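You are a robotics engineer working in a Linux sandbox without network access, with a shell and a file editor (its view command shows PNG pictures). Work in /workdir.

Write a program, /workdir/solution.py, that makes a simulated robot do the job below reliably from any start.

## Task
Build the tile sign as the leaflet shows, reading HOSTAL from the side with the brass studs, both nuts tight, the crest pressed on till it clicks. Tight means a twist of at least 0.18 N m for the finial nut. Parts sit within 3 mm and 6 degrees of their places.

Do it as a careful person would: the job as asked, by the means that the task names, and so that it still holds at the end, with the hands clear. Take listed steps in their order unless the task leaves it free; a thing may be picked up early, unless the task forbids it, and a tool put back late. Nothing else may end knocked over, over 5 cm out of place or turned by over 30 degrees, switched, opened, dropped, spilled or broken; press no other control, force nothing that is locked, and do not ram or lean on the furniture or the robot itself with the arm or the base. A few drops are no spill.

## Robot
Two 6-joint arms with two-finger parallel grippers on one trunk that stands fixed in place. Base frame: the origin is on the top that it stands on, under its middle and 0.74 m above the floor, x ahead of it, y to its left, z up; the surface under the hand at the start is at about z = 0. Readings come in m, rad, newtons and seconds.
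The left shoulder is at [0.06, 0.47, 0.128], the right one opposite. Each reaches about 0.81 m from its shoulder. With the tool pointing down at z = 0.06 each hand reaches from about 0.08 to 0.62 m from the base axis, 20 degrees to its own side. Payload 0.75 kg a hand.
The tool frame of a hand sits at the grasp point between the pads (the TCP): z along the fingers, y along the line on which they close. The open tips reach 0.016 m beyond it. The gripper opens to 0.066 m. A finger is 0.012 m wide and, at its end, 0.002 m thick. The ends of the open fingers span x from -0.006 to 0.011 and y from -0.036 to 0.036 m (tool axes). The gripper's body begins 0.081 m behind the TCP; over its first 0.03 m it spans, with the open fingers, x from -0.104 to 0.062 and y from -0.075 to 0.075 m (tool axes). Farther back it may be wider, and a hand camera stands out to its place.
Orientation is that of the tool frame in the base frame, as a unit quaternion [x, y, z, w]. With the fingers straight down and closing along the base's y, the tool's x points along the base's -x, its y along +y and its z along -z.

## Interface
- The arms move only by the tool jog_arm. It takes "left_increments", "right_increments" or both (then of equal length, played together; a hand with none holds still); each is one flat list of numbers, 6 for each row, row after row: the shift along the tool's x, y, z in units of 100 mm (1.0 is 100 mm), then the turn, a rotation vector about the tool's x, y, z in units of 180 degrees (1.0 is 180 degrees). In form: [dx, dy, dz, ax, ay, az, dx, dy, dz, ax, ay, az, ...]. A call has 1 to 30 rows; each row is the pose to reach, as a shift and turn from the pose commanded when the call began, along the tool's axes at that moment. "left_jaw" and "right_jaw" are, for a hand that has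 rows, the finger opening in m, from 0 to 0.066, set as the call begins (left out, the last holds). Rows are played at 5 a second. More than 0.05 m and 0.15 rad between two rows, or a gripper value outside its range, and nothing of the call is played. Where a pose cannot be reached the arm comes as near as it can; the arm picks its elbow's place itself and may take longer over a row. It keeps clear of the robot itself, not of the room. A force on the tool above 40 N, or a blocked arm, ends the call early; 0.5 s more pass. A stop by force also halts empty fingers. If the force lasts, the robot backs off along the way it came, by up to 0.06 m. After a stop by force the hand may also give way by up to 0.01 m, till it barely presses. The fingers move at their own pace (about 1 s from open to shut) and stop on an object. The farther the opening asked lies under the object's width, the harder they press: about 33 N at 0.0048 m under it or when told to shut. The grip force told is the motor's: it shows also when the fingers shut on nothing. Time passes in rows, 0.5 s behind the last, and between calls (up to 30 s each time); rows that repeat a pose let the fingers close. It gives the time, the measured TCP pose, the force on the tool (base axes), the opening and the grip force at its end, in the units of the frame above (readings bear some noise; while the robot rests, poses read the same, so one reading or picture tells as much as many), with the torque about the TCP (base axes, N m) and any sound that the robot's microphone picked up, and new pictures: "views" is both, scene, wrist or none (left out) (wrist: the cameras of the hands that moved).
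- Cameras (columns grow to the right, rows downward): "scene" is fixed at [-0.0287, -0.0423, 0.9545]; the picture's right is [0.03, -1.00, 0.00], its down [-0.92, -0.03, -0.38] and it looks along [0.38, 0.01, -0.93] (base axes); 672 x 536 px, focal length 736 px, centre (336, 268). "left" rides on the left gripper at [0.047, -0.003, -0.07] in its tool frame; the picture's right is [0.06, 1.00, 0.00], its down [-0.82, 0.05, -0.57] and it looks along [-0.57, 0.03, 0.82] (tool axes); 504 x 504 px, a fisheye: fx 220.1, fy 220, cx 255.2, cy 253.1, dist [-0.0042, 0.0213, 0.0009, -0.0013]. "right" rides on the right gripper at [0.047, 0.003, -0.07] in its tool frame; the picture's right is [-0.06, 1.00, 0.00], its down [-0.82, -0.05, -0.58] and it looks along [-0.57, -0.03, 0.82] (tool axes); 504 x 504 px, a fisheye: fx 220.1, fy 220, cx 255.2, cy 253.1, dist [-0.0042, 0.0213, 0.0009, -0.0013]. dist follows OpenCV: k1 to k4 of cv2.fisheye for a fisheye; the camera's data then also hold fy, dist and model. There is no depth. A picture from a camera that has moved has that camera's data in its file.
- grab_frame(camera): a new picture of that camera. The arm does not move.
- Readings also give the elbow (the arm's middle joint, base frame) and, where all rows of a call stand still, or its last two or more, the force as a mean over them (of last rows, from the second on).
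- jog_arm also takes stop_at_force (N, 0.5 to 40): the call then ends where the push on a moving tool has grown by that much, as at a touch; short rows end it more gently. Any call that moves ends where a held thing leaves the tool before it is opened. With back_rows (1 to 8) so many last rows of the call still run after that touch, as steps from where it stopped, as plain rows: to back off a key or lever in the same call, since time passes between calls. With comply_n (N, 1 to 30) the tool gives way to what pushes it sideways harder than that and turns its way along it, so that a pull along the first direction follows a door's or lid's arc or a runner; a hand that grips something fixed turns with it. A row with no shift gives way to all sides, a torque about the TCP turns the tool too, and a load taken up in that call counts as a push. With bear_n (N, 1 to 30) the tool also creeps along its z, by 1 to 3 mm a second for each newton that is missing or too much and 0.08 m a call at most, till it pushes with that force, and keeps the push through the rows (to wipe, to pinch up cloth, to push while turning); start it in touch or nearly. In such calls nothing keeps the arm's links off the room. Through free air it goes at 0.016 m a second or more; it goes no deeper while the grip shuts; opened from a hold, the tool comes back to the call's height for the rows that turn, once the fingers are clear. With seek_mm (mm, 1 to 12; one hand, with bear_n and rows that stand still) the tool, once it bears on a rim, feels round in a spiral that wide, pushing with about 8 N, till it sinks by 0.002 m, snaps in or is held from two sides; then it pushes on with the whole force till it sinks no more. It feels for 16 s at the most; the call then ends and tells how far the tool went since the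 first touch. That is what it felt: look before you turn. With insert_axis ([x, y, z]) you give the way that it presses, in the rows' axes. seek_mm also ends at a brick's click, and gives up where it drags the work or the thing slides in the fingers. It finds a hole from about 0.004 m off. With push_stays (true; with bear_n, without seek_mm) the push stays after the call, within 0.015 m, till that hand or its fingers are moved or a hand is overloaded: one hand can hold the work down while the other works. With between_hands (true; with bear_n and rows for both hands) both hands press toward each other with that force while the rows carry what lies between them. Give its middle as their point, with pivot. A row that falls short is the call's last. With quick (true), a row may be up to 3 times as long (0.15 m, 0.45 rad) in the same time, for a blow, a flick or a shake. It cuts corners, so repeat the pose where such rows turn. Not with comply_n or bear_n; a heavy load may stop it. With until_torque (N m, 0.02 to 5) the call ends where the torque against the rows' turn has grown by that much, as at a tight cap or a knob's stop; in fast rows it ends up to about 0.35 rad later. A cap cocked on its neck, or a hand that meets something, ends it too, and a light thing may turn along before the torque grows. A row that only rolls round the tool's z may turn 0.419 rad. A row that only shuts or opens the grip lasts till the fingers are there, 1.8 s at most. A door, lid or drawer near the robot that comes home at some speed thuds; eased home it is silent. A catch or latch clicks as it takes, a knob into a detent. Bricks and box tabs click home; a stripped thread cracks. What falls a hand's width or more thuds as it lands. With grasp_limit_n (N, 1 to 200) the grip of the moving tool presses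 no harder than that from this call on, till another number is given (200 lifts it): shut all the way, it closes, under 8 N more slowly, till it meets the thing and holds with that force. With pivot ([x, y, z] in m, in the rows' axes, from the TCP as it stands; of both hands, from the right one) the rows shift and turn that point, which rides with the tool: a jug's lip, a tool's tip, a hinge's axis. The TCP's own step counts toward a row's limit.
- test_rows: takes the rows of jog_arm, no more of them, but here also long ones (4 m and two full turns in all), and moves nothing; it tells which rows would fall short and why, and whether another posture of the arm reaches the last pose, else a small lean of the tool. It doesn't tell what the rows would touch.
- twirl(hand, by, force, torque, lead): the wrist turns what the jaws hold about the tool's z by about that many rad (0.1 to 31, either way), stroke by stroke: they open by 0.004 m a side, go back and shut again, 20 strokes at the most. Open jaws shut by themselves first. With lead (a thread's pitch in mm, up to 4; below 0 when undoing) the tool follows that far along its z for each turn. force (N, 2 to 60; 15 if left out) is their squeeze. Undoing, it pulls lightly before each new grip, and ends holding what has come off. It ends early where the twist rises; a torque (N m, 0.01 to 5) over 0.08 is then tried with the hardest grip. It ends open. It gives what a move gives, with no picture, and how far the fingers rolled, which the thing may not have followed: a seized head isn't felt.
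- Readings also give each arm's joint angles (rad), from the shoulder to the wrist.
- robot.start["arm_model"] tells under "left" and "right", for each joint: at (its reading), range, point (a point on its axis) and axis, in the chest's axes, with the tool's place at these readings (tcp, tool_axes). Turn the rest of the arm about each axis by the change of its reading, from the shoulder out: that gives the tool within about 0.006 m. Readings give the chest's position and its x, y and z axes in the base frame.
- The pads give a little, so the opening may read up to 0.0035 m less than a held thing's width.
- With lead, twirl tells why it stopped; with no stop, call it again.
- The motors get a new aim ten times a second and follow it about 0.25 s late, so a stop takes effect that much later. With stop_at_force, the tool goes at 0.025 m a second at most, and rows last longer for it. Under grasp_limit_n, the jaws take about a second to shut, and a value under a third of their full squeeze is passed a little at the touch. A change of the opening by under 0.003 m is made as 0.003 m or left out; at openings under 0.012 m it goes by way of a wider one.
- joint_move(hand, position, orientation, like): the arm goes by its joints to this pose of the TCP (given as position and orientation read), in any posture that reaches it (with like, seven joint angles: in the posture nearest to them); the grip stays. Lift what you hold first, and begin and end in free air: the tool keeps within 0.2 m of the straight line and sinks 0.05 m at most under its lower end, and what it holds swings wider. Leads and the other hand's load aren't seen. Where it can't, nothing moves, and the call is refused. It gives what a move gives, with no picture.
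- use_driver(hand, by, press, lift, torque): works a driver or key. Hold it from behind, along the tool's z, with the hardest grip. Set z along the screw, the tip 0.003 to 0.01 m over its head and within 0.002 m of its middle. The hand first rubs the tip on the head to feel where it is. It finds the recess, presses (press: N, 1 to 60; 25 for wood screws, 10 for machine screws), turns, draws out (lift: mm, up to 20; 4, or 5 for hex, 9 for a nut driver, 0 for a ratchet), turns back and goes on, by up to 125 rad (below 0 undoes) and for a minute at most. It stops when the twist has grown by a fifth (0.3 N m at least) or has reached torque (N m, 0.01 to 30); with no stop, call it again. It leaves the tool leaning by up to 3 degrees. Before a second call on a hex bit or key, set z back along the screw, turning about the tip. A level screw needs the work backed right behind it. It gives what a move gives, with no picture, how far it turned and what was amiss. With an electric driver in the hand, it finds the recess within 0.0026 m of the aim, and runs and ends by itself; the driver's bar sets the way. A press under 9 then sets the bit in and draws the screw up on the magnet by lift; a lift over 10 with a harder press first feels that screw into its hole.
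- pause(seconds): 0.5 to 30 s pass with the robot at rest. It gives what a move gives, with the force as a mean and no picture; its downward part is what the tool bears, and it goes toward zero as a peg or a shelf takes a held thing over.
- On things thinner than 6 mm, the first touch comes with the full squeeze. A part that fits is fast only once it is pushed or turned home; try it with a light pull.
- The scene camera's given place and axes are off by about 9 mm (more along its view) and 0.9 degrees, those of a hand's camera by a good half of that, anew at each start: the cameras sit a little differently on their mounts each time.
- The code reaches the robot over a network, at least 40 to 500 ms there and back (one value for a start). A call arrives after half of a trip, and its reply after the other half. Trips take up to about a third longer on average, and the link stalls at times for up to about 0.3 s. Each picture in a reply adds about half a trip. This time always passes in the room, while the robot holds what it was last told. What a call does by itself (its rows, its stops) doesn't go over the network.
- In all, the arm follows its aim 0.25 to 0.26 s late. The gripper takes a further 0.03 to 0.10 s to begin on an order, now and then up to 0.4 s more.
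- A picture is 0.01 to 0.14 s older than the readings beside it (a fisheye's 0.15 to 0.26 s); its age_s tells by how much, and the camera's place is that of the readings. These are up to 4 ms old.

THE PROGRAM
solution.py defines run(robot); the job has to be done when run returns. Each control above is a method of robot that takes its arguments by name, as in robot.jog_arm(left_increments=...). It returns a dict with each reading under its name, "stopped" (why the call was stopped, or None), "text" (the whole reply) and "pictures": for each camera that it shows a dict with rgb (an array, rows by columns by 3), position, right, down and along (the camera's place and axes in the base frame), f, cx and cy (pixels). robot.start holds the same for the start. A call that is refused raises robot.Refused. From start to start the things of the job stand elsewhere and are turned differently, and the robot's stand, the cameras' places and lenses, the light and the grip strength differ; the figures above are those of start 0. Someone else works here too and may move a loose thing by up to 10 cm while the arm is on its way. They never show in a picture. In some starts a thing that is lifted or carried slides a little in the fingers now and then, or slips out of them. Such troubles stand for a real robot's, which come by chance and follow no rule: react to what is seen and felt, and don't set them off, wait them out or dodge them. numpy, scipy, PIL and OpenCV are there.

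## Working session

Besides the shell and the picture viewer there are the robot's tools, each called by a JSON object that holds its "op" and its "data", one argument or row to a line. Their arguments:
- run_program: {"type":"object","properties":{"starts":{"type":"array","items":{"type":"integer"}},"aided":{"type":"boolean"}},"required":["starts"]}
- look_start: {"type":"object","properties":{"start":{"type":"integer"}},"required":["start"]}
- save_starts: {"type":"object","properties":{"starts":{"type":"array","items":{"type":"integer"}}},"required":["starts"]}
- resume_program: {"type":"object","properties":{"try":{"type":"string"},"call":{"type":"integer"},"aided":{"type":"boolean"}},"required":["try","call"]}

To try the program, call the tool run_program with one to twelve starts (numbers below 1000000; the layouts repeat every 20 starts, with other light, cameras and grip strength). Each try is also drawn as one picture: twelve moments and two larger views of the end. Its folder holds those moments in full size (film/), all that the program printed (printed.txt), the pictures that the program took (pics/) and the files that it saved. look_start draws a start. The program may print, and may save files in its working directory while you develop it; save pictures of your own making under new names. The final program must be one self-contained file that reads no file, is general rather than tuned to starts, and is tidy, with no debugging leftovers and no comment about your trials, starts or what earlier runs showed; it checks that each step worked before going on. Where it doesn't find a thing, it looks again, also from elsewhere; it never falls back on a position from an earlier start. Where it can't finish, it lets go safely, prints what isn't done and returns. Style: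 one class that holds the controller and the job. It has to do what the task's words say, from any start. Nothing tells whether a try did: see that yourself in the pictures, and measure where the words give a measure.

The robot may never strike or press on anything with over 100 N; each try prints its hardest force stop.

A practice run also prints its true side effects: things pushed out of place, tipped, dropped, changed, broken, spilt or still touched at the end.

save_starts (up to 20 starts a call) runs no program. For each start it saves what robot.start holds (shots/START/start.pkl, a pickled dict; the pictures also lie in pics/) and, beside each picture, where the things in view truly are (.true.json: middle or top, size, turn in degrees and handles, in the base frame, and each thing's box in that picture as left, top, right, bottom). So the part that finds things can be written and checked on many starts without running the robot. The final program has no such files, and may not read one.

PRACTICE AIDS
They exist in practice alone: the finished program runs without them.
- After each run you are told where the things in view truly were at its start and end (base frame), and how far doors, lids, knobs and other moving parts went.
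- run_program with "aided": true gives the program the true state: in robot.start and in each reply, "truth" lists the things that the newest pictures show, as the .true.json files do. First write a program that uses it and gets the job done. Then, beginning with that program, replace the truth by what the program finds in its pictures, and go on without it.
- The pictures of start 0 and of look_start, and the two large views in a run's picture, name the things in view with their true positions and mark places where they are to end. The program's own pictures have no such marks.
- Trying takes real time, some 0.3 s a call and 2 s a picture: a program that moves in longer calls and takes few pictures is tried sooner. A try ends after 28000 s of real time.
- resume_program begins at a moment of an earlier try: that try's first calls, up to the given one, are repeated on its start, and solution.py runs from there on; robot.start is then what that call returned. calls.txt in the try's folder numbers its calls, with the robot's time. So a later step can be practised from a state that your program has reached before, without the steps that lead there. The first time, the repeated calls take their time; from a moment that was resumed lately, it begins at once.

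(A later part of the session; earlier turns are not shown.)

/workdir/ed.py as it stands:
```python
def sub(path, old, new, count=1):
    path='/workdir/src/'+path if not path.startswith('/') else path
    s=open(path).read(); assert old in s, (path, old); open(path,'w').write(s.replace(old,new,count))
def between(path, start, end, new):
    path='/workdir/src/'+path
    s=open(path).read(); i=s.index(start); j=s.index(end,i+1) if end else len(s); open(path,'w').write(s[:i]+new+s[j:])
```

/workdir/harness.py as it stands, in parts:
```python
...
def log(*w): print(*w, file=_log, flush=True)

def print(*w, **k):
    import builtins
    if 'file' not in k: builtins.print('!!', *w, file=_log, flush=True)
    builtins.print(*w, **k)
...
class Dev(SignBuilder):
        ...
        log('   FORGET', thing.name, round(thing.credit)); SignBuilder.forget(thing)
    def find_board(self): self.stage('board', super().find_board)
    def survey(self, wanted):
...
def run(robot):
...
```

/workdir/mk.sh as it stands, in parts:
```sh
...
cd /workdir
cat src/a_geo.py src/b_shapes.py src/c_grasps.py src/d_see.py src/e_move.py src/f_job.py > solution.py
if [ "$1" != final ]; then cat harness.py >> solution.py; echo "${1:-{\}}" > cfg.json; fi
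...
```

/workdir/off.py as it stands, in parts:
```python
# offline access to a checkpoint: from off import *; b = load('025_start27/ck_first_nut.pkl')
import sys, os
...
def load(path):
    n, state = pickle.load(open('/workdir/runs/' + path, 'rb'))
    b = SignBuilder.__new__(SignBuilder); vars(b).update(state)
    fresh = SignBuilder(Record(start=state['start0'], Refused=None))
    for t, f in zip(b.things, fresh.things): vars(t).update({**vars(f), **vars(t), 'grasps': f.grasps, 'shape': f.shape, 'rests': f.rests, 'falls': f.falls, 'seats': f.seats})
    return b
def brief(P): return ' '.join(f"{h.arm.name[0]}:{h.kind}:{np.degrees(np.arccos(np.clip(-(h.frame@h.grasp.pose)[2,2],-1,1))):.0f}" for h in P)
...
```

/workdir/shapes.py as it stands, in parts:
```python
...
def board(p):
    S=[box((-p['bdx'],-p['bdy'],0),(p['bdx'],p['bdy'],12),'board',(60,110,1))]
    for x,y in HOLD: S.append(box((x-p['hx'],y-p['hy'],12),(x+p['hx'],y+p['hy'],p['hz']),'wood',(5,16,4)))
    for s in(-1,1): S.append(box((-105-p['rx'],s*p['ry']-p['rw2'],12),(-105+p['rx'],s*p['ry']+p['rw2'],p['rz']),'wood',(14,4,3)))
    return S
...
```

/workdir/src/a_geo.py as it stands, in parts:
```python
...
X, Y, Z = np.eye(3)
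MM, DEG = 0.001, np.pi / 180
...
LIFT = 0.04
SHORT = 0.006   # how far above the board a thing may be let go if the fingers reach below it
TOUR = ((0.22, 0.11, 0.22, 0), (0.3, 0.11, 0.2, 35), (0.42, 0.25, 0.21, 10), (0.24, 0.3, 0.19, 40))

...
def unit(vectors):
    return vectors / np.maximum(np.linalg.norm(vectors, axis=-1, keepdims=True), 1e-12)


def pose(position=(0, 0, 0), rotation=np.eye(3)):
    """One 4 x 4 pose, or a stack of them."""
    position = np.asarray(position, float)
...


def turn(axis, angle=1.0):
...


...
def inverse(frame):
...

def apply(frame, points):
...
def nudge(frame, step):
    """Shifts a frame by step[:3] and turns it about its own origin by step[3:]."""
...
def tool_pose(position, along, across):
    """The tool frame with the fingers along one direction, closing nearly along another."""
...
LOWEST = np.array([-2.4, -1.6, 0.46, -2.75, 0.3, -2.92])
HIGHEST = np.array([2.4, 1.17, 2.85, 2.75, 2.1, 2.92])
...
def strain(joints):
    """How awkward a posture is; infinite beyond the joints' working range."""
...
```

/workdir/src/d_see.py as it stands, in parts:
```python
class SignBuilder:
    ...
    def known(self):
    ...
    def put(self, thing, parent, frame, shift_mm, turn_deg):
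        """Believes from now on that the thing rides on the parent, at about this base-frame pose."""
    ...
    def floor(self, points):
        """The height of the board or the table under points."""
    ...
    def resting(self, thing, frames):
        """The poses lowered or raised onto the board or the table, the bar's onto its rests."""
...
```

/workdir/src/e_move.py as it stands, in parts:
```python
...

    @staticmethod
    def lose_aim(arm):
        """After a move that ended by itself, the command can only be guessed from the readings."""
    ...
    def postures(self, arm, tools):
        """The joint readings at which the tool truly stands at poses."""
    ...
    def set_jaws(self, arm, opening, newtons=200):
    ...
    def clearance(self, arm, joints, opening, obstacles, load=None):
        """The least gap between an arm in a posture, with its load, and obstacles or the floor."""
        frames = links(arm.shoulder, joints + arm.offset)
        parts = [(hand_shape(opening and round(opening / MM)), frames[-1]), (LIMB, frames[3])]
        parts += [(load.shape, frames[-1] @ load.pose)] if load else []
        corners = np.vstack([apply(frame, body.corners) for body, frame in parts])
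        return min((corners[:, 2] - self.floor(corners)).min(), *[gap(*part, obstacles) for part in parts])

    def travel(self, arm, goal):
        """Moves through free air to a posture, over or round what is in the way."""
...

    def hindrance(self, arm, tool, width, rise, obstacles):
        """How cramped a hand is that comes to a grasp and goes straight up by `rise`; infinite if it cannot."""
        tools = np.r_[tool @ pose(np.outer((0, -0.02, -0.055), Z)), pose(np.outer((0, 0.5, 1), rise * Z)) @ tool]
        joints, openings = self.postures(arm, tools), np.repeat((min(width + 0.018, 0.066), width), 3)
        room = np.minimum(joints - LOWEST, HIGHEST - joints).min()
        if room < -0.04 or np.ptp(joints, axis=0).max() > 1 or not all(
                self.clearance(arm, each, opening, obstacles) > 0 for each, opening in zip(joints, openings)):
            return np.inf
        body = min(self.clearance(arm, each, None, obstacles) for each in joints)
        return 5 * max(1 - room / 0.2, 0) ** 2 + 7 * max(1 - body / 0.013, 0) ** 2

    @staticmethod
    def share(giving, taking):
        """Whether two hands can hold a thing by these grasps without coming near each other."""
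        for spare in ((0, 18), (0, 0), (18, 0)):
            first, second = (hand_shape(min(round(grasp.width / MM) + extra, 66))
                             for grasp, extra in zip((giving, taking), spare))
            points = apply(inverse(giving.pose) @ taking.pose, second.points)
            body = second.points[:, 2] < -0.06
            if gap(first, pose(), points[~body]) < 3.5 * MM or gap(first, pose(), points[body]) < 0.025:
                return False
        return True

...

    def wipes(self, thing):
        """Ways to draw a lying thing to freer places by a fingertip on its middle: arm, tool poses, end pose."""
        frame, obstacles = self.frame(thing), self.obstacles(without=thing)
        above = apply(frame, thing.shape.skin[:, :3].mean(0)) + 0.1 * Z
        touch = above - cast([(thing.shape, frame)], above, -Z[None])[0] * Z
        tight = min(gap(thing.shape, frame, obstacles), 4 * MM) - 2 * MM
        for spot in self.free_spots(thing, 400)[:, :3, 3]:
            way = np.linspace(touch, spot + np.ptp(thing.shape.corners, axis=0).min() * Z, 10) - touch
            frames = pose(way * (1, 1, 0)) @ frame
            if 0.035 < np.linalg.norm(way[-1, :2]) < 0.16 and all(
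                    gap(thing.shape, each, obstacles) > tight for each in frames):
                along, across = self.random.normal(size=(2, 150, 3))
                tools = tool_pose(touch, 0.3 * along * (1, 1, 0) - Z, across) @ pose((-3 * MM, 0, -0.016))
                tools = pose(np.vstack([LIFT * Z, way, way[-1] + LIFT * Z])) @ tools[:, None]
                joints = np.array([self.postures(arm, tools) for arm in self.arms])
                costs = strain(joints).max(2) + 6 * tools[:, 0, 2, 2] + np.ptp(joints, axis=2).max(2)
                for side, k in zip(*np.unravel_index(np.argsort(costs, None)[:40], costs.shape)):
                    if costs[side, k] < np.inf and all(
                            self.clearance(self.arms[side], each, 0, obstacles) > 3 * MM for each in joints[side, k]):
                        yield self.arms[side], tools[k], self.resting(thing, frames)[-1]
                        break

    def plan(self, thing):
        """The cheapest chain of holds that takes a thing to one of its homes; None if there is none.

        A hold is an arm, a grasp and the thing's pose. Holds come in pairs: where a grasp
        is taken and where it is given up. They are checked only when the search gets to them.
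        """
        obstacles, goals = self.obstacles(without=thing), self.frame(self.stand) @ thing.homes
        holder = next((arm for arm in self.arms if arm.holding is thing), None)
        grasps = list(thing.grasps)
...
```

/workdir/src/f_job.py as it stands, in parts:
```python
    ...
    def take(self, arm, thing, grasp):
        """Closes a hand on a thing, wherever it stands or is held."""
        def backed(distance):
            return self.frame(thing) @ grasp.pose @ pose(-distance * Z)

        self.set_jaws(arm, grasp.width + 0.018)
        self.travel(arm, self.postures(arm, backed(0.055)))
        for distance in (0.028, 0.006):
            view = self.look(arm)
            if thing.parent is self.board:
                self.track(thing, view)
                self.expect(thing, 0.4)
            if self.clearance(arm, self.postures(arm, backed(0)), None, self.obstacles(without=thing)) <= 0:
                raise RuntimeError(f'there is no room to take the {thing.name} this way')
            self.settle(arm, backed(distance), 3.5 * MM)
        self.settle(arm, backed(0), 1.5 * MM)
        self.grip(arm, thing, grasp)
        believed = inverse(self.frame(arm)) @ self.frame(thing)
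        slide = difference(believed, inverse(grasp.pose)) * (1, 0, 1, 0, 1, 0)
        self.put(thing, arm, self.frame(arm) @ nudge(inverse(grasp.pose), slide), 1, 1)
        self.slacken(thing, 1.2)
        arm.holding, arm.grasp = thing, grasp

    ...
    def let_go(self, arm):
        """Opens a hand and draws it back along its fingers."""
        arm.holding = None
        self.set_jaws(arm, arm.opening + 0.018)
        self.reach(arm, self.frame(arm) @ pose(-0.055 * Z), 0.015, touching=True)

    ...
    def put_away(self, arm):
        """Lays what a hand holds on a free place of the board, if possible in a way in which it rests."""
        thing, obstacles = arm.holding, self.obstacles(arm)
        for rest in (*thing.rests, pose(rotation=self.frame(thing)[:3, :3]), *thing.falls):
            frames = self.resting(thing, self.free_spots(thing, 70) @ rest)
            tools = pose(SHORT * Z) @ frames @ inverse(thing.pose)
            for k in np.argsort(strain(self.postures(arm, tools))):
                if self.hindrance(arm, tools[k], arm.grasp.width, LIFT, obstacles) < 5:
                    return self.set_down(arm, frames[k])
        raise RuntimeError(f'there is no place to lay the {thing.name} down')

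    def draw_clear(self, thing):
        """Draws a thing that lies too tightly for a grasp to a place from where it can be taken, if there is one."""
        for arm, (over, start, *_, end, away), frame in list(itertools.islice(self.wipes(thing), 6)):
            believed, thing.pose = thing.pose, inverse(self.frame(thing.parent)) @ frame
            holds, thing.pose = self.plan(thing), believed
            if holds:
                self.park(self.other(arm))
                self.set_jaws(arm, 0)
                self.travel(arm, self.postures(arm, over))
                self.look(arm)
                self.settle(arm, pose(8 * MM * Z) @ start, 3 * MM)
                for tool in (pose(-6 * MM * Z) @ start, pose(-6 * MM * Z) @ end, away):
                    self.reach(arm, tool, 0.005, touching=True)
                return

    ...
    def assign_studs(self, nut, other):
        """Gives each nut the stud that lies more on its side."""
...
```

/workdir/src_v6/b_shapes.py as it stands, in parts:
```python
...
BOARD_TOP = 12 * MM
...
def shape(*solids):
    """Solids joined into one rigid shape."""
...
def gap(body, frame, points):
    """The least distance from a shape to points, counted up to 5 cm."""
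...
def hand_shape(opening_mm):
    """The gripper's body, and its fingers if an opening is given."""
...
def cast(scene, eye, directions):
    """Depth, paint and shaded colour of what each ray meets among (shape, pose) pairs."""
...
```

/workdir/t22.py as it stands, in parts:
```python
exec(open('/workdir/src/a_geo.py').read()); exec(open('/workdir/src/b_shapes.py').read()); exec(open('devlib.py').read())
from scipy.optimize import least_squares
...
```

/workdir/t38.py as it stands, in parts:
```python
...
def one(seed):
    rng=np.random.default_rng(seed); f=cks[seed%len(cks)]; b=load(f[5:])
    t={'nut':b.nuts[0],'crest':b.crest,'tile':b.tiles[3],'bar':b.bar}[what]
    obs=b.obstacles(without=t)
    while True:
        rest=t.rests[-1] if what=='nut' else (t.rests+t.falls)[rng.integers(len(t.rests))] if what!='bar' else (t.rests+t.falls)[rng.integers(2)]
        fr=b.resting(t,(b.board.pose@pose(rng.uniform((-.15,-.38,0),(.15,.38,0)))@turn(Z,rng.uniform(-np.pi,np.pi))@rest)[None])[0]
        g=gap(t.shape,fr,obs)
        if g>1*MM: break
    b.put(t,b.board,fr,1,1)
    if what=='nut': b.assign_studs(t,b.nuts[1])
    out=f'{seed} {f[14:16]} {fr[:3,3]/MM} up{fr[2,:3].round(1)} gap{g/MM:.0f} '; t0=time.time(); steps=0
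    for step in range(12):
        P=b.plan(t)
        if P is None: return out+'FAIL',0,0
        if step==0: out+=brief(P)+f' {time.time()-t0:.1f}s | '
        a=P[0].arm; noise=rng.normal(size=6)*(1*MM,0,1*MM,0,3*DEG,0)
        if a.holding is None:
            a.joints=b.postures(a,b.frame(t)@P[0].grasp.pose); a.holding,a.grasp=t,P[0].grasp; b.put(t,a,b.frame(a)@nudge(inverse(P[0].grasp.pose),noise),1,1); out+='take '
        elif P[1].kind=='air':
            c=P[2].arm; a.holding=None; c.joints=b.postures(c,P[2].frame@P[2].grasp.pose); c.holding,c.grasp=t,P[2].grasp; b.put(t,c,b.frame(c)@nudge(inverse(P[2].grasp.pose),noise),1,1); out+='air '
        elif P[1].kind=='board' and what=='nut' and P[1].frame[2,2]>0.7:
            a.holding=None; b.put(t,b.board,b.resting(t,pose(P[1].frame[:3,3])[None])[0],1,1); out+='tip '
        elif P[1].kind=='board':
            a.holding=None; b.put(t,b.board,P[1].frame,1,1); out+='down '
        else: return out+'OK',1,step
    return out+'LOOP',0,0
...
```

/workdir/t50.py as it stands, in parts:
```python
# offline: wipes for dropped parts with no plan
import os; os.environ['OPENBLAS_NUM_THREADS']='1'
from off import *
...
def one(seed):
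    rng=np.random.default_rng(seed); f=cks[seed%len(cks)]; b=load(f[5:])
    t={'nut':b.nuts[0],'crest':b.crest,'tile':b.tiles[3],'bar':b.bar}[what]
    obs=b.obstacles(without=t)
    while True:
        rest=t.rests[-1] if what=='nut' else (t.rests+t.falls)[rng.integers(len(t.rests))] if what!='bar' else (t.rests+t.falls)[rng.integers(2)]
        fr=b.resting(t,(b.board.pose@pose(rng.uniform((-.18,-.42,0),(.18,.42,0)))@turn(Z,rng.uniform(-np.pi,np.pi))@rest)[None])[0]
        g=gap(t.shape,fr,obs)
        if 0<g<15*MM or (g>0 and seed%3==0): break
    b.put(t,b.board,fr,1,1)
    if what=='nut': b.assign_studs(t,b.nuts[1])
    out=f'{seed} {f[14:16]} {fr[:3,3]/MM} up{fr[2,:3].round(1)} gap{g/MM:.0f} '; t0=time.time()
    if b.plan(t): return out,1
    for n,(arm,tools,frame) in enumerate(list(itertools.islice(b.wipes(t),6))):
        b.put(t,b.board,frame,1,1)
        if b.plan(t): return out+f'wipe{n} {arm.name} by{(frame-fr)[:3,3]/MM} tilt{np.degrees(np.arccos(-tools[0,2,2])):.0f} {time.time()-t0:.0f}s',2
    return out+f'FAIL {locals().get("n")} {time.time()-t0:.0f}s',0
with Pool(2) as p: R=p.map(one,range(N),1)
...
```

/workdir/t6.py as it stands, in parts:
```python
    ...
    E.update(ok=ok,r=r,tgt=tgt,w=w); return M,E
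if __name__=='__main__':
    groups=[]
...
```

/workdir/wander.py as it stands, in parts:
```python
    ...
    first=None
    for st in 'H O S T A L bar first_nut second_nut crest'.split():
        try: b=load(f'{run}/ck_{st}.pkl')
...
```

View /workdir/v/a.jpg

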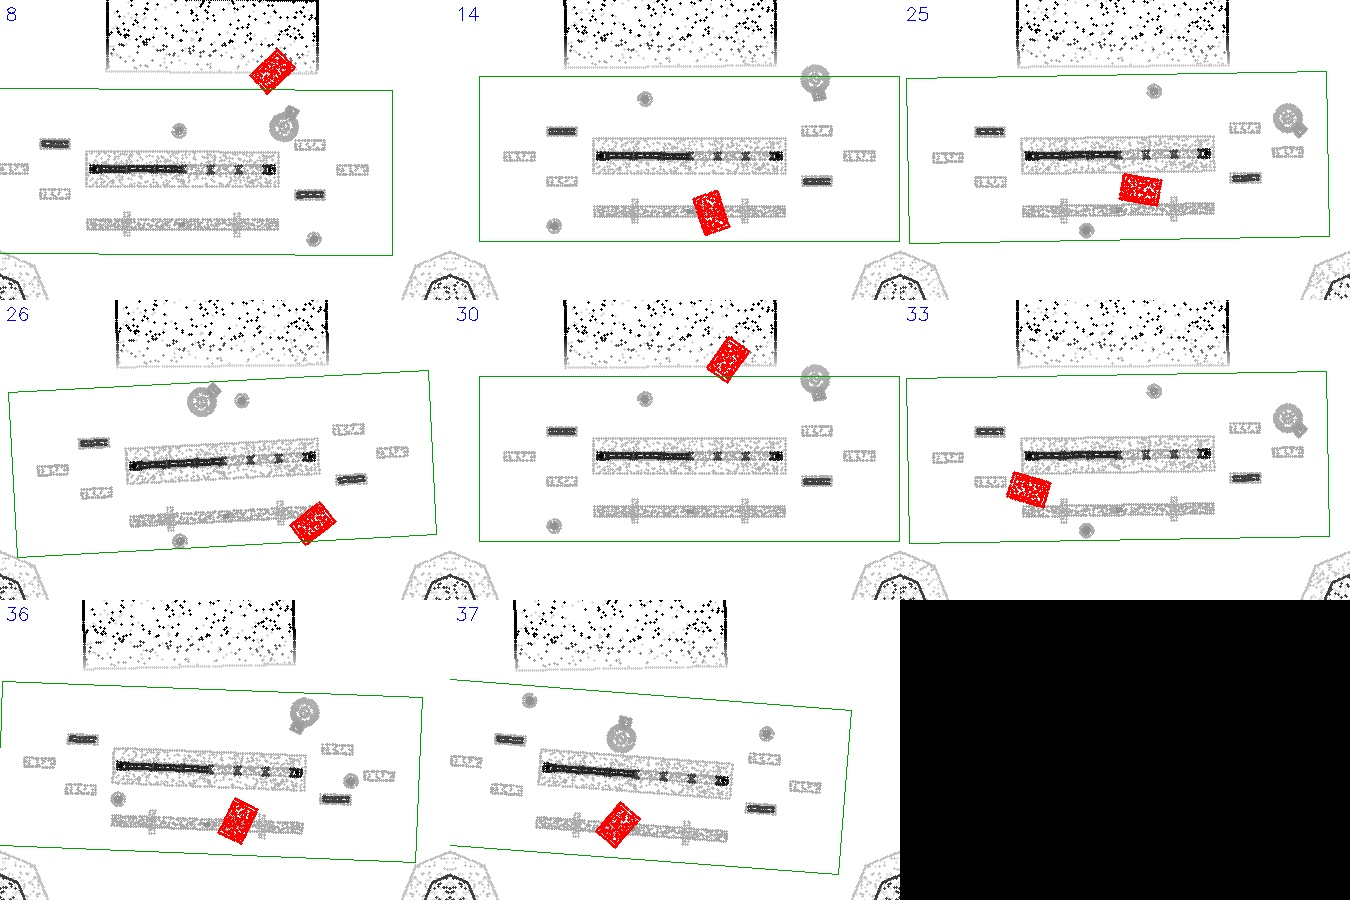

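```bash
cd /workdir && cat > t52.py <<'EOF'
# offline: parts settled on a height map; plans and wipes
import os; os.environ['OPENBLAS_NUM_THREADS']='1'
from off import *
from multiprocessing import Pool
def heights(b,t):
    gx,gy=np.mgrid[0.1:0.62:0.002,-0.56:0.56:0.002]; H=b.floor(np.stack([gx,gy,0*gx],-1)).astype(np.float32)
    for th in b.known():
        if th is t or th is b.leaflet: continue
        for s in th.shape.solids:
            c=apply(b.frame(th),s.corners)
            if th is b.board and c[:,2].max()<.016: continue
            m=np.zeros(H.shape,np.uint8); cv2.fillConvexPoly(m,cv2.convexHull((((c[:,:2]-(0.1,-0.56))/0.002)[:,::-1]).round().astype(np.int32)),1)
            H=np.where(m>0,np.maximum(H,c[:,2].max()),H)
    return H
def settle(b,t,H,xy,rng):
    P=t.shape.points; com=t.shape.skin[:,:3].T@t.shape.skin[:,6]/t.shape.skin[:,6].sum(); P=P-com
    def z(F):
        q=apply(F,P); i=((q[...,:2]-(0.1,-0.56))/0.002).round().astype(int).clip(0,np.array(H.shape)-1)
        return (H[i[...,0],i[...,1]]-q[...,2]).max(1)+F[:,2,3]
    F=pose((*xy,0),Rotation.random(random_state=rng.integers(1e9)).as_matrix())[None]; F[:,2,3]=z(F)
    size=np.abs(P).max()
    for it in range(70):
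        s=rng.normal(size=(40,6))*(.0015,.0015,0,.004/size,.004/size,.001/size)*rng.uniform(.05,1,(40,1))
        G=nudge(F[0],s); G[:,2,3]=z(G); cost=G[:,2,3]+0.15*np.linalg.norm(s[:,:2],axis=1)
        k=cost.argmin()
        if cost[k]<F[0,2,3]: F=G[k:k+1]
    return F[0]@pose(-com)
def case(what,seed):
    rng=np.random.default_rng(seed)
    name={'nut':rng.choice(['first_nut','second_nut']),'tile':rng.choice(list('HOSTAL'))}.get(what,what)
    cks=sorted(glob.glob(f'runs/030_*/ck_{name}.pkl')); b=load(cks[seed%len(cks)][5:]); t=[t for t in b.things if t.name==name.replace('_',' ')][0]
    if t.homes is None: b.assign_studs(t,b.nuts[1])
    a,g=b.frame(t)[:2,3],(b.frame(b.stand)@t.homes[0])[:2,3]; H=heights(b,t)
    while True:
        xy=a+(g-a)*rng.uniform()+rng.normal(size=2)*.04
        fr=settle(b,t,H,xy,rng)
        if apply(fr,t.shape.corners)[:,2].min()<.04 and fr[0,3]<.52: break
    b.put(t,b.board,fr,1,1); t.tumbled=True
    return b,t,fr
def one(seed):
    b,t,fr=case(what,seed)
    out=f'{seed} {t.name} {apply(fr,t.shape.centres[0])/MM} up{fr[2,:3].round(1)} '; t0=time.time()
    if b.plan(t): return out,1
    for n,(arm,tools,frame) in enumerate(list(itertools.islice(b.wipes(t),6))):
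        b.put(t,b.board,frame,1,1)
        if b.plan(t): return out+f'wipe{n} {arm.name} by{(frame-fr)[:3,3]/MM} tilt{np.degrees(np.arccos(-tools[0,2,2])):.0f} {time.time()-t0:.0f}s',2
    return out+f'FAIL {locals().get("n")} {time.time()-t0:.0f}s',0
def show(what,seeds):
    ims=[]
    for seed in seeds:
        b,t,fr=case(what,seed); c=apply(fr,t.shape.centres[0]); eye=c+(-.13,.03,.2); R=tool_pose(eye,c-eye,(-1,0,0))[:3,:3]
        v,u=np.mgrid[-.6:.6:260j,-.7:.7:300j]; d=unit(np.stack([u,v,1+0*u],-1).reshape(-1,3))@R.T
        dep,_,col=cast([(x.shape,b.frame(x)) for x in b.known()],eye,d); im=col.reshape(260,300,3)[...,::-1].astype(np.uint8).copy()
        cv2.putText(im,str(seed),(5,20),0,.6,(255,0,0)); ims.append(im)
    while len(ims)%4: ims.append(ims[0]*0)
    cv2.imwrite('v/a.jpg',np.vstack([np.hstack(ims[i:i+4]) for i in range(0,len(ims),4)]))
if __name__=='__main__':
    what=sys.argv[1]; seeds=range(int(sys.argv[2])) if len(sys.argv)==3 else list(map(int,sys.argv[2:]))
    with Pool(2) as p: R=p.map(one,seeds,1)
    for r in R:
        if r[1]!=1: print(r[0])
    print(np.bincount([r[1] for r in R]))
    bad=[s for s,r in zip(seeds,R) if not r[1]]
    if bad: show(what,bad[:12])
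EOF
time python t52.py tile 100
```

```text
3 H [348.756 266.98   23.424] up[-1.   0.2  0. ] FAIL None 1s
4 L [ 384.436 -148.122   22.485] up[ 1.  -0.3  0. ] FAIL None 4s
10 L [ 304.686 -216.42    24.44 ] up[ 0.9 -0.3  0. ] FAIL None 2s
14 A [323.694 -15.89   24.065] up[-1.   0.2 -0.1] FAIL None 8s
22 S [ 311.613 -336.698   23.279] up[ 1.  -0.3  0. ] FAIL None 2s
23 A [ 390.515 -141.72    38.4  ] up[-0.7  0.7 -0.1] FAIL None 13s
25 H [362.288 262.291  23.11 ] up[ 1.  -0.2 -0. ] FAIL None 1s
28 L [ 262.526 -156.554   16.025] up[-1. -0. -0.] FAIL None 3s
29 H [345.554 306.835  23.176] up[-1.   0.1 -0.1] FAIL None 1s
30 O [ 344.828 -152.999   44.254] up[ 0.4  0.9 -0. ] FAIL None 6s
32 H [342.137 333.823  16.096] up[ 1. -0. -0.] FAIL None 1s
36 O [ 371.932 -105.496   23.537] up[1.  0.3 0. ] FAIL None 4s
37 A [289.132 133.62   21.966] up[-1.  -0.2 -0. ] FAIL None 9s
39 T [308.544 -11.57   22.729] up[-1.   0.3  0. ] FAIL None 9s
40 A [295.792 131.958  21.921] up[-1.   0.2  0.1] FAIL None 8s
43 T [255.114 204.729  27.857] up[-0.9 -0.5 -0. ] FAIL None 4s
45 T [321.876 222.685  45.109] up[ 0.2  1.  -0. ] FAIL None 10s
47 A [ 293.349 -151.65    20.793] up[-1.  -0.1  0. ] FAIL None 3s
48 S [361.384  17.577  53.955] up[-0.5 -0.   0.9] FAIL None 24s
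50 A [401.06  -70.739  25.37 ] up[-1.  -0.1  0.2] FAIL None 6s
53 H [383.452 240.2    21.775] up[ 1.  -0.2  0. ] FAIL None 3s
55 A [336.626 -59.931  45.12 ] up[-0.  1. -0.] FAIL None 4s
61 S [292.757   1.852  33.263] up[-0.9  0.2  0.3] FAIL None 3s
66 L [ 329.177 -214.36    23.528] up[-1.   0.3  0. ] FAIL None 28s
67 S [ 331.36  -315.357   24.021] up[-0.9 -0.3 -0. ] FAIL None 3s
68 S [379.278  -1.892  25.715] up[ 1.  -0.1  0.2] FAIL None 10s
72 L [ 310.794 -233.529   24.305] up[-0.9 -0.3  0. ] FAIL None 29s
73 S [ 367.151 -215.226   22.741] up[ 1.  -0.3 -0. ] FAIL None 1s
80 A [372.626 287.941  27.356] up[ 0.9  0.5 -0. ] FAIL None 2s
82 L [ 400.819 -192.002   21.83 ] up[-1.   0.2 -0. ] FAIL None 1s
83 O [ 375.878 -234.115   23.171] up[-1.   0.3 -0. ] FAIL None 10s
84 A [267.641  22.539  25.672] up[-0.9  0.3 -0. ] FAIL None 6s
87 T [388.011  12.868  23.478] up[ 1.   0.2 -0. ] FAIL None 2s
88 O [300.554  81.918  22.19 ] up[-1.   0.2  0. ] FAIL None 8s
97 A [407.31   87.897  23.174] up[ 1.  -0.3 -0. ] FAIL None 10s
99 T [335.623 121.804  23.247] up[-1.  -0.3  0. ] FAIL None 4s
[36 64]
real	3m14.413s
user	6m8.078s
sys	0m3.272s
```

```bash
cd /workdir && cat > /tmp/e.py <<'EOF'
from ed import *
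sub('e_move.py', '''            way = np.linspace(touch, spot + np.ptp(thing.shape.corners, axis=0).min() * Z, 10) - touch
''', '''            way = np.linspace(touch, spot + (BOARD_TOP + np.ptp(thing.shape.corners, axis=0).min()) * Z, 10) - touch
''')
EOF
PYTHONPATH=. python /tmp/e.py; time python t52.py tile 3 4 10 14 22 23 25 28 29 30 32 36 37 39 40 43 45 47 48 50 53 55 61 66 67 68 72 73 80 82 83 84 87 88 97 99
```

```text
3 H [348.756 266.98   23.424] up[-1.   0.2  0. ] wipe0 left by[50.668 58.286 -0.068] tilt8 3s
4 L [ 384.436 -148.122   22.485] up[ 1.  -0.3  0. ] FAIL 5 5s
10 L [ 304.686 -216.42    24.44 ] up[ 0.9 -0.3  0. ] FAIL 3 4s
14 A [323.694 -15.89   24.065] up[-1.   0.2 -0.1] wipe0 right by[-19.235 -76.418   0.182] tilt3 2s
22 S [ 311.613 -336.698   23.279] up[ 1.  -0.3  0. ] FAIL 5 5s
23 A [ 390.515 -141.72    38.4  ] up[-0.7  0.7 -0.1] wipe0 right by[  79.741 -103.54    -1.494] tilt3 4s
25 H [362.288 262.291  23.11 ] up[ 1.  -0.2 -0. ] FAIL None 1s
28 L [ 262.526 -156.554   16.025] up[-1. -0. -0.] wipe0 right by[-60.838 -69.856  -0.44 ] tilt5 3s
29 H [345.554 306.835  23.176] up[-1.   0.1 -0.1] wipe2 left by[ 6.044 51.84  -0.003] tilt11 4s
30 O [ 344.828 -152.999   44.254] up[ 0.4  0.9 -0. ] wipe0 right by[ -71.705 -106.934   -6.403] tilt5 2s
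32 H [342.137 333.823  16.096] up[ 1. -0. -0.] FAIL None 1s
36 O [ 371.932 -105.496   23.537] up[1.  0.3 0. ] FAIL 5 6s
37 A [289.132 133.62   21.966] up[-1.  -0.2 -0. ] wipe2 left by[ -26.338 -112.117    0.015] tilt5 4s
39 T [308.544 -11.57   22.729] up[-1.   0.3  0. ] FAIL 5 6s
40 A [295.792 131.958  21.921] up[-1.   0.2  0.1] FAIL 5 5s
43 T [255.114 204.729  27.857] up[-0.9 -0.5 -0. ] FAIL 5 6s
45 T [321.876 222.685  45.109] up[ 0.2  1.  -0. ] wipe0 left by[-88.267 125.076  -7.985] tilt10 3s
47 A [ 293.349 -151.65    20.793] up[-1.  -0.1  0. ] FAIL 5 5s
48 S [361.384  17.577  53.955] up[-0.5 -0.   0.9] wipe0 right by[93.451 -2.175 -7.576] tilt18 2s
50 A [401.06  -70.739  25.37 ] up[-1.  -0.1  0.2] wipe0 right by[ 74.039 -91.982  -0.269] tilt4 2s
53 H [383.452 240.2    21.775] up[ 1.  -0.2  0. ] wipe0 left by[ 56.804 -44.47    0.071] tilt8 3s
55 A [336.626 -59.931  45.12 ] up[-0.  1. -0.] wipe0 right by[-50.745 126.842  -7.718] tilt13 3s
61 S [292.757   1.852  33.263] up[-0.9  0.2  0.3] wipe0 left by[-26.054 109.395  -1.003] tilt9 2s
66 L [ 329.177 -214.36    23.528] up[-1.   0.3  0. ] FAIL 5 8s
67 S [ 331.36  -315.357   24.021] up[-0.9 -0.3 -0. ] FAIL 5 5s
68 S [379.278  -1.892  25.715] up[ 1.  -0.1  0.2] wipe0 right by[ 64.842 -30.799  -0.027] tilt9 2s
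72 L [ 310.794 -233.529   24.305] up[-0.9 -0.3  0. ] FAIL 5 5s
73 S [ 367.151 -215.226   22.741] up[ 1.  -0.3 -0. ] FAIL None 1s
80 A [372.626 287.941  27.356] up[ 0.9  0.5 -0. ] FAIL 4 4s
82 L [ 400.819 -192.002   21.83 ] up[-1.   0.2 -0. ] FAIL 2 3s
83 O [ 375.878 -234.115   23.171] up[-1.   0.3 -0. ] FAIL 5 5s
84 A [267.641  22.539  25.672] up[-0.9  0.3 -0. ] FAIL 5 5s
87 T [388.011  12.868  23.478] up[ 1.   0.2 -0. ] wipe0 right by[  23.095 -154.563   -0.172] tilt19 3s
88 O [300.554  81.918  22.19 ] up[-1.   0.2  0. ] FAIL 5 5s
97 A [407.31   87.897  23.174] up[ 1.  -0.3 -0. ] FAIL 5 5s
99 T [335.623 121.804  23.247] up[-1.  -0.3  0. ] FAIL 5 7s
[21  0 15]
real	1m33.973s
user	2m48.449s
sys	0m2.144s
```

View /workdir/v/a.jpg

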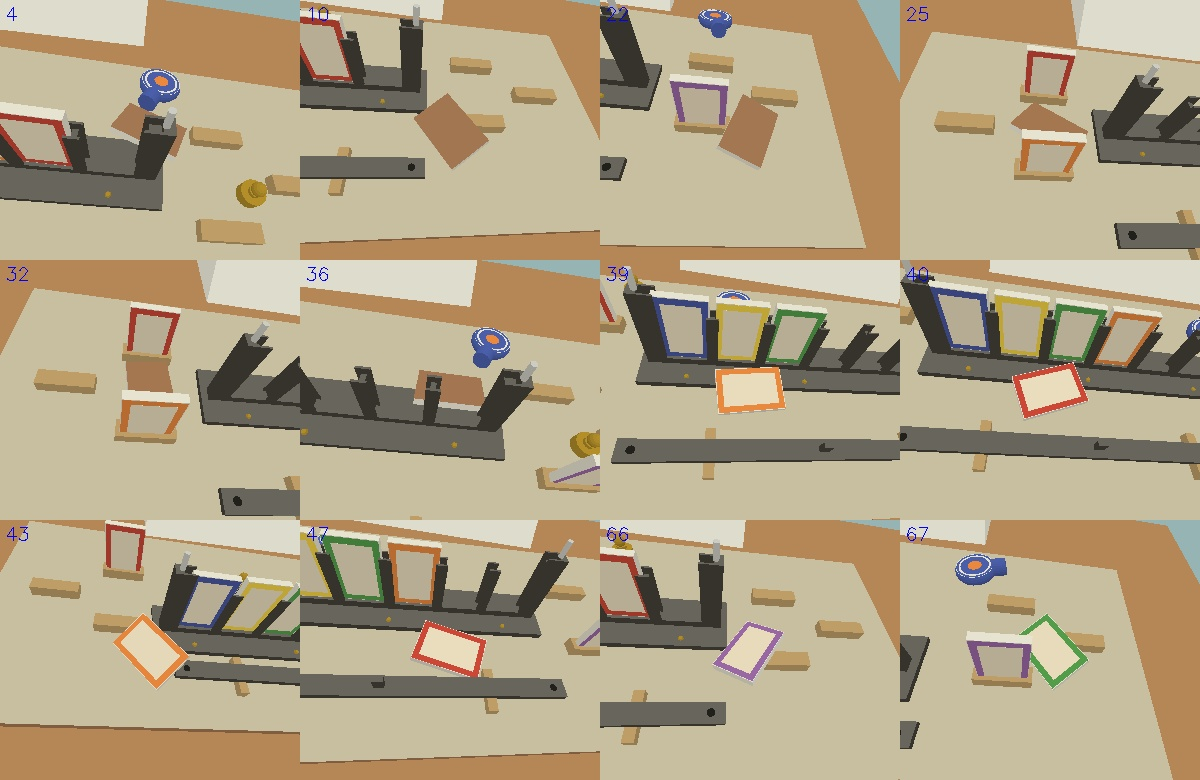

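```bash
cd /workdir && cat > /tmp/e.py <<'EOF'
from ed import *
between('e_move.py', '    def hindrance(', '    @staticmethod\n    def share', '''    def hindrance(self, arm, tool, width, rise, obstacles):
        """How cramped a hand is that comes to a grasp and goes straight up by `rise`; infinite if it cannot.

        At a high cost, the fingers may graze what lies beside the grasp.
        """
        tools = np.r_[tool @ pose(np.outer((0, -0.02, -0.055), Z)), pose(np.outer((0, 0.5, 1), rise * Z)) @ tool]
        joints, openings = self.postures(arm, tools), np.repeat((min(width + 0.018, 0.066), width), 3)
        room, grazing = np.minimum(joints - LOWEST, HIGHEST - joints).min(), 0
        for each, opening in zip(joints, openings):
            grazing = max(grazing, -self.clearance(arm, each, opening, obstacles) / (2.5 * MM))
            if grazing > 1 or room < -0.04 or np.ptp(joints, axis=0).max() > 1:
                return np.inf
        body = min(self.clearance(arm, each, None, obstacles) for each in joints)
        if body <= 0:
            return np.inf
        return 5 * max(1 - room / 0.2, 0) ** 2 + 7 * max(1 - body / 0.013, 0) ** 2 + 25 * grazing ** 0.5

''')
between('e_move.py', '    def wipes(', '    def plan(', '''    def wipes(self, thing):
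        """Ways to draw a lying thing to freer places by a fingertip on its middle: arm, tool poses, end pose."""
        frame, obstacles, skin = self.frame(thing), self.obstacles(without=thing), thing.shape.skin[:, :3]
        middle = apply(frame, skin.mean(0))
        touch = middle + (0.1 - cast([(thing.shape, frame)], middle + 0.1 * Z, -Z[None])[0]) * Z
        flat = max((turn(Z, yaw * DEG) @ rest for rest in thing.rests for yaw in range(0, 360, 10)),
                   key=lambda flat: (flat * frame).sum())
        steps = unit(self.random.normal(size=(300, 3)) * (1, 1, 0)) * self.random.uniform(0.012, 0.15, (300, 1))
        ends = self.resting(thing, pose(middle + steps) @ flat @ pose(-skin.mean(0)))
        room = np.minimum([gap(thing.shape, end, obstacles) for end in ends], 0.02) - 0.05 * np.abs(steps).sum(1)
        room -= np.abs(apply(inverse(self.board.pose), middle + steps)) @ (0.1, 0.02, 0)
        tight = min(gap(thing.shape, frame, obstacles), 2 * MM) - 2 * MM
        for end, step in zip(ends[np.argsort(-room)], steps[np.argsort(-room)]):
            way = np.linspace(np.zeros(3), step + (apply(end, skin)[:, 2].max() - touch[2]) * Z, 10)
            if all(gap(thing.shape, each, obstacles) > tight for each in (end, *pose(way * (1, 1, 0)) @ frame)):
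                along, across = self.random.normal(size=(2, 150, 3))
                tools = tool_pose(touch, 0.3 * along * (1, 1, 0) - Z, across) @ pose((-3 * MM, 0, -0.016))
                tools = pose(np.vstack([LIFT * Z, way, way[-1] + LIFT * Z])) @ tools[:, None]
                joints = np.array([self.postures(arm, tools) for arm in self.arms])
                costs = strain(joints).max(2) + 6 * tools[:, 0, 2, 2] + np.ptp(joints, axis=2).max(2)
                for side, k in zip(*np.unravel_index(np.argsort(costs, None)[:40], costs.shape)):
                    if costs[side, k] < np.inf and all(
                            self.clearance(self.arms[side], each, 0, obstacles) > 3 * MM for each in joints[side, k]):
                        yield self.arms[side], tools[k], end
                        break

''')
sub('/workdir/t52.py', "    if b.plan(t): return out,1\n", """    P=b.plan(t)
    if P:
        h=b.hindrance(P[0].arm,P[0].frame@P[0].grasp.pose,P[0].grasp.width,.04,b.obstacles(without=t))
        return out+f'graze {h:.0f} '+brief(P),1+2*(h>9)
""")
EOF
PYTHONPATH=. python /tmp/e.py; time python t52.py tile 3 4 10 14 22 23 25 28 29 30 32 36 37 39 40 43 45 47 48 50 53 55 61 66 67 68 72 73 80 82 83 84 87 88 97 99
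```

```text
3 H [348.756 266.98   23.424] up[-1.   0.2  0. ] wipe0 left by[85.312 90.983 -5.915] tilt6 2s
4 L [ 384.436 -148.122   22.485] up[ 1.  -0.3  0. ] wipe0 right by[ 62.446 126.011  -5.094] tilt29 3s
10 L [ 304.686 -216.42    24.44 ] up[ 0.9 -0.3  0. ] graze 20 r:start:20 r:air:64 l:air:107 l:air:50 r:air:73 r:goal:0
14 A [323.694 -15.89   24.065] up[-1.   0.2 -0.1] graze 18 l:start:15 l:air:46 r:air:62 r:goal:0
22 S [ 311.613 -336.698   23.279] up[ 1.  -0.3  0. ] graze 14 r:start:16 r:air:39 l:air:52 l:goal:15
25 H [362.288 262.291  23.11 ] up[ 1.  -0.2 -0. ] FAIL 5 5s
28 L [ 262.526 -156.554   16.025] up[-1. -0. -0.] wipe0 right by[-74.295 -51.291  -0.4  ] tilt5 3s
29 H [345.554 306.835  23.176] up[-1.   0.1 -0.1] wipe2 left by[ -0.432  13.782 -12.32 ] tilt11 4s
30 O [ 344.828 -152.999   44.254] up[ 0.4  0.9 -0. ] wipe0 right by[-18.016  22.494 -28.717] tilt11 4s
32 H [342.137 333.823  16.096] up[ 1. -0. -0.] graze 24 l:start:30 l:air:95 r:air:85 r:air:57 l:air:68 l:goal:0
36 O [ 371.932 -105.496   23.537] up[1.  0.3 0. ] wipe0 right by[47.333 34.789 -7.174] tilt10 3s
37 A [289.132 133.62   21.966] up[-1.  -0.2 -0. ] FAIL 5 6s
39 T [308.544 -11.57   22.729] up[-1.   0.3  0. ] FAIL 5 5s
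40 A [295.792 131.958  21.921] up[-1.   0.2  0.1] FAIL 5 5s
43 T [255.114 204.729  27.857] up[-0.9 -0.5 -0. ] wipe0 left by[ -7.049 101.624 -12.565] tilt7 2s
45 T [321.876 222.685  45.109] up[ 0.2  1.  -0. ] wipe0 left by[-46.337  40.383 -28.976] tilt12 6s
47 A [ 293.349 -151.65    20.793] up[-1.  -0.1  0. ] FAIL 5 5s
48 S [361.384  17.577  53.955] up[-0.5 -0.   0.9] graze 24 l:start:42 l:air:102 r:air:78 r:air:51 l:air:101 l:goal:0
50 A [401.06  -70.739  25.37 ] up[-1.  -0.1  0.2] graze 19 r:start:12 r:air:76 l:air:43 l:goal:30
53 H [383.452 240.2    21.775] up[ 1.  -0.2  0. ] wipe0 left by[ 47.272 -38.909  -4.993] tilt6 3s
55 A [336.626 -59.931  45.12 ] up[-0.  1. -0.] wipe3 right by[-60.37  100.339 -28.517] tilt21 8s
61 S [292.757   1.852  33.263] up[-0.9  0.2  0.3] graze 12 r:start:22 r:air:66 l:air:26 l:goal:0
66 L [ 329.177 -214.36    23.528] up[-1.   0.3  0. ] wipe0 right by[-110.786  -21.956   -6.909] tilt9 6s
67 S [ 331.36  -315.357   24.021] up[-0.9 -0.3 -0. ] wipe0 right by[-70.005 -53.292  -8.131] tilt2 2s
68 S [379.278  -1.892  25.715] up[ 1.  -0.1  0.2] wipe0 left by[68.17  30.339 -2.799] tilt10 2s
72 L [ 310.794 -233.529   24.305] up[-0.9 -0.3  0. ] graze 17 r:start:18 r:air:62 l:air:48 l:goal:30
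73 S [ 367.151 -215.226   22.741] up[ 1.  -0.3 -0. ] FAIL 5 5s
80 A [372.626 287.941  27.356] up[ 0.9  0.5 -0. ] wipe0 left by[ 89.527 -20.709 -11.285] tilt8 2s
82 L [ 400.819 -192.002   21.83 ] up[-1.   0.2 -0. ] graze 25 r:start:14 r:air:78 l:air:102 l:air:81 r:air:52 r:goal:0
83 O [ 375.878 -234.115   23.171] up[-1.   0.3 -0. ] wipe0 right by[18.549 68.725 -7.328] tilt4 2s
84 A [267.641  22.539  25.672] up[-0.9  0.3 -0. ] FAIL 5 6s
87 T [388.011  12.868  23.478] up[ 1.   0.2 -0. ] FAIL 5 7s
88 O [300.554  81.918  22.19 ] up[-1.   0.2  0. ] FAIL 5 6s
97 A [407.31   87.897  23.174] up[ 1.  -0.3 -0. ] wipe0 left by[47.898 -6.326 -7.56 ] tilt8 2s
99 T [335.623 121.804  23.247] up[-1.  -0.3  0. ] FAIL 5 8s
[10  1 16  9]
real	1m23.285s
user	2m28.438s
sys	0m0.929s
```

```bash
cd /workdir && cat > /tmp/e.py <<'EOF'
from ed import *
between('e_move.py', '    def hindrance(', '    @staticmethod\n    def share', '''    def hindrance(self, arm, tool, width, rise, obstacles):
        """How cramped a hand is that comes to a grasp and goes straight up by `rise`; infinite if it cannot.

        At a high cost, the fingers may open less than usual, and may graze what lies beside them.
        """
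        def overlap(postures, opening):
            return -min(0.02, *[self.clearance(arm, each, opening, obstacles) for each in postures])

        tools = np.r_[tool @ pose(np.outer((0, -0.02, -0.055), Z)), pose(np.outer((0, 0.5, 1), rise * Z)) @ tool]
        joints = self.postures(arm, tools)
        room = np.minimum(joints - LOWEST, HIGHEST - joints).min()
        if room < -0.04 or np.ptp(joints, axis=0).max() > 1 or overlap(joints[:1], width + NARROW) > GRAZE:
            return np.inf
        body, wide = overlap(joints, None), overlap(joints[:3], width + WIDE)
        narrow = max(overlap(joints[:3], width + NARROW) if wide > 0 else 0, overlap(joints[3:], width), 0)
        if body >= 0 or narrow > GRAZE:
            return np.inf
        return (5 * max(1 - room / 0.2, 0) ** 2 + 7 * max(1 + body / 0.013, 0) ** 2
                + 12 * (max(wide, narrow) > 0) + 15 * narrow / GRAZE)

''')
sub('e_move.py', "parts = [(hand_shape(opening and round(opening / MM)), frames[-1])", "parts = [(hand_shape(opening and min(round(opening / MM), 66)), frames[-1])")
sub('e_move.py', '''        for spare in ((0, 18), (0, 0), (18, 0)):
            first, second = (hand_shape(min(round(grasp.width / MM) + extra, 66))''', '''        for spare in ((0, WIDE), (0, 0), (WIDE, 0)):
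            first, second = (hand_shape(min(round((grasp.width + extra) / MM), 66))''')
sub('a_geo.py', "SHORT = 0.006   # how far above the board a thing may be let go if the fingers reach below it\n", """WIDE, NARROW = 0.018, 0.008   # how much wider than a thing the fingers open, as a rule and at the least
GRAZE = 0.0025                # how far a finger may have to yield to what lies beside a thing
SHORT = 0.006                 # how far above the board a thing may be let go if the fingers reach below it
""")
sub('f_job.py', '''        self.set_jaws(arm, grasp.width + 0.018)
        self.travel(arm, self.postures(arm, backed(0.055)))
''', '''        def room(opening):
            return self.clearance(arm, self.postures(arm, backed(0)), opening, self.obstacles(without=thing))

        self.set_jaws(arm, grasp.width + (WIDE if room(grasp.width + WIDE) > 0 else NARROW))
        self.travel(arm, self.postures(arm, backed(0.055)))
''')
sub('f_job.py', '''            if self.clearance(arm, self.postures(arm, backed(0)), None, self.obstacles(without=thing)) <= 0:''', '''            if room(None) <= 0:''')
sub('f_job.py', "arm.opening + 0.018", "arm.opening + WIDE")
sub('f_job.py', "arm.grasp.width, LIFT, obstacles) < 5", "arm.grasp.width, LIFT, obstacles) < 8")
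EOF
PYTHONPATH=. python /tmp/e.py; grep -n "0\.018" src/*.py; time python t52.py tile 3 4 10 14 22 23 25 28 29 30 32 36 37 39 40 43 45 47 48 50 53 55 61 66 67 68 72 73 80 82 83 84 87 88 97 99
```

```text
src/a_geo.py:24:WIDE, NARROW = 0.018, 0.008   # how much wider than a thing the fingers open, as a rule and at the least
3 H [348.756 266.98   23.424] up[-1.   0.2  0. ] wipe0 left by[85.312 90.983 -5.915] tilt6 3s
4 L [ 384.436 -148.122   22.485] up[ 1.  -0.3  0. ] graze 24 r:start:33 r:air:38 l:air:79 l:goal:30
10 L [ 304.686 -216.42    24.44 ] up[ 0.9 -0.3  0. ] graze 13 r:start:20 r:air:64 l:air:107 l:air:50 r:air:73 r:goal:0
14 A [323.694 -15.89   24.065] up[-1.   0.2 -0.1] graze 12 l:start:15 l:air:46 r:air:62 r:goal:0
22 S [ 311.613 -336.698   23.279] up[ 1.  -0.3  0. ] graze 17 r:start:16 r:air:39 l:air:52 l:goal:15
23 A [ 390.515 -141.72    38.4  ] up[-0.7  0.7 -0.1] graze 12 r:start:45 r:air:77 l:air:95 l:air:79 r:air:70 r:goal:0
25 H [362.288 262.291  23.11 ] up[ 1.  -0.2 -0. ] FAIL 5 6s
28 L [ 262.526 -156.554   16.025] up[-1. -0. -0.] wipe0 right by[-74.295 -51.291  -0.4  ] tilt5 3s
29 H [345.554 306.835  23.176] up[-1.   0.1 -0.1] wipe2 left by[ -0.432  13.782 -12.32 ] tilt11 5s
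30 O [ 344.828 -152.999   44.254] up[ 0.4  0.9 -0. ] wipe0 right by[-18.016  22.494 -28.717] tilt11 5s
32 H [342.137 333.823  16.096] up[ 1. -0. -0.] graze 26 l:start:30 l:air:95 r:air:85 r:air:57 l:air:68 l:goal:0
36 O [ 371.932 -105.496   23.537] up[1.  0.3 0. ] wipe0 right by[47.333 34.789 -7.174] tilt10 3s
37 A [289.132 133.62   21.966] up[-1.  -0.2 -0. ] wipe3 left by[ -5.006 -10.175  -7.519] tilt7 5s
39 T [308.544 -11.57   22.729] up[-1.   0.3  0. ] graze 13 r:start:15 r:air:77 l:air:76 l:air:71 r:air:75 r:goal:0
40 A [295.792 131.958  21.921] up[-1.   0.2  0.1] FAIL 5 6s
43 T [255.114 204.729  27.857] up[-0.9 -0.5 -0. ] graze 24 l:start:39 l:air:73 r:air:48 r:goal:0
45 T [321.876 222.685  45.109] up[ 0.2  1.  -0. ] wipe0 left by[-46.337  40.383 -28.976] tilt12 8s
47 A [ 293.349 -151.65    20.793] up[-1.  -0.1  0. ] graze 12 r:start:7 r:air:77 l:air:95 l:air:79 r:air:70 r:goal:0
48 S [361.384  17.577  53.955] up[-0.5 -0.   0.9] graze 25 l:start:42 l:air:102 r:air:78 r:air:51 l:air:101 l:goal:0
50 A [401.06  -70.739  25.37 ] up[-1.  -0.1  0.2] graze 13 r:start:12 r:air:76 l:air:43 l:goal:30
53 H [383.452 240.2    21.775] up[ 1.  -0.2  0. ] wipe0 left by[ 47.272 -38.909  -4.993] tilt6 3s
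55 A [336.626 -59.931  45.12 ] up[-0.  1. -0.] wipe1 right by[-57.285 102.349 -28.527] tilt17 7s
61 S [292.757   1.852  33.263] up[-0.9  0.2  0.3] graze 13 r:start:22 r:air:66 l:air:26 l:goal:0
66 L [ 329.177 -214.36    23.528] up[-1.   0.3  0. ] graze 25 r:start:35 r:air:86 l:air:41 l:air:81 r:air:52 r:goal:0
67 S [ 331.36  -315.357   24.021] up[-0.9 -0.3 -0. ] graze 29 r:start:35 r:air:37 l:air:83 l:goal:0
68 S [379.278  -1.892  25.715] up[ 1.  -0.1  0.2] wipe0 left by[68.17  30.339 -2.799] tilt10 2s
72 L [ 310.794 -233.529   24.305] up[-0.9 -0.3  0. ] graze 12 r:start:18 r:air:62 l:air:48 l:goal:30
73 S [ 367.151 -215.226   22.741] up[ 1.  -0.3 -0. ] graze 27 r:start:15 r:air:45 l:air:79 l:goal:0
80 A [372.626 287.941  27.356] up[ 0.9  0.5 -0. ] wipe0 left by[ 89.527 -20.709 -11.285] tilt8 2s
82 L [ 400.819 -192.002   21.83 ] up[-1.   0.2 -0. ] graze 22 r:start:14 r:air:78 l:air:102 l:air:81 r:air:52 r:goal:0
83 O [ 375.878 -234.115   23.171] up[-1.   0.3 -0. ] wipe0 right by[18.549 68.725 -7.328] tilt4 2s
84 A [267.641  22.539  25.672] up[-0.9  0.3 -0. ] wipe4 left by[  1.751  18.027 -10.155] tilt3 5s
87 T [388.011  12.868  23.478] up[ 1.   0.2 -0. ] graze 30 r:start:35 r:air:100 l:air:80 l:air:40 r:air:88 r:goal:0
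88 O [300.554  81.918  22.19 ] up[-1.   0.2  0. ] wipe0 left by[-13.984  -3.271  -5.431] tilt4 2s
97 A [407.31   87.897  23.174] up[ 1.  -0.3 -0. ] wipe0 left by[47.898 -6.326 -7.56 ] tilt8 2s
99 T [335.623 121.804  23.247] up[-1.  -0.3  0. ] FAIL 5 8s
[ 3  0 15 18]
real	1m6.053s
user	2m0.407s
sys	0m1.477s
```

```bash
cd /workdir && cat > /tmp/e.py <<'EOF'
from ed import *
sub('e_move.py', "step + (apply(end, skin)[:, 2].max() - touch[2]) * Z, 10)", "step - min(touch[2] - apply(end, skin)[:, 2].max(), 0.015) * Z, 10)")
sub('/workdir/harness.py', "    def find_board(self)", """    def draw_clear(self, thing):
        log('   WIPE', thing.name, apply(self.frame(thing), thing.shape.centres[0]) / MM, self.frame(thing)[2, :3].round(2).tolist()); super().draw_clear(thing)
    def find_board(self)""")
EOF
PYTHONPATH=. python /tmp/e.py; awk 'length>120' src/*.py; python - <<'EOF'
import json, numpy as np
r=np.random.default_rng(5)
d={str(s):{k:round(float(r.uniform(1.55,1.99)),2) for k in 'HOSTAL'} for s in (312,313,314,315,316)}
import subprocess; subprocess.run(['./mk.sh',json.dumps(dict(save=1,stop='bar',drops=d))]); print(d)
EOF
```

```text
{'312': {'H': 1.9, 'O': 1.91, 'S': 1.78, 'T': 1.68, 'A': 1.57, 'L': 1.72}, '313': {'H': 1.73, 'O': 1.57, 'S': 1.57, 'T': 1.99, 'A': 1.84, 'L': 1.65}, '314': {'H': 1.74, 'O': 1.98, 'S': 1.94, 'T': 1.92, 'A': 1.72, 'L': 1.77}, '315': {'H': 1.85, 'O': 1.58, 'S': 1.79, 'T': 1.67, 'A': 1.94, 'L': 1.58}, '316': {'H': 1.85, 'O': 1.93, 'S': 1.65, 'T': 1.94, 'A': 1.93, 'L': 1.56}}
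```

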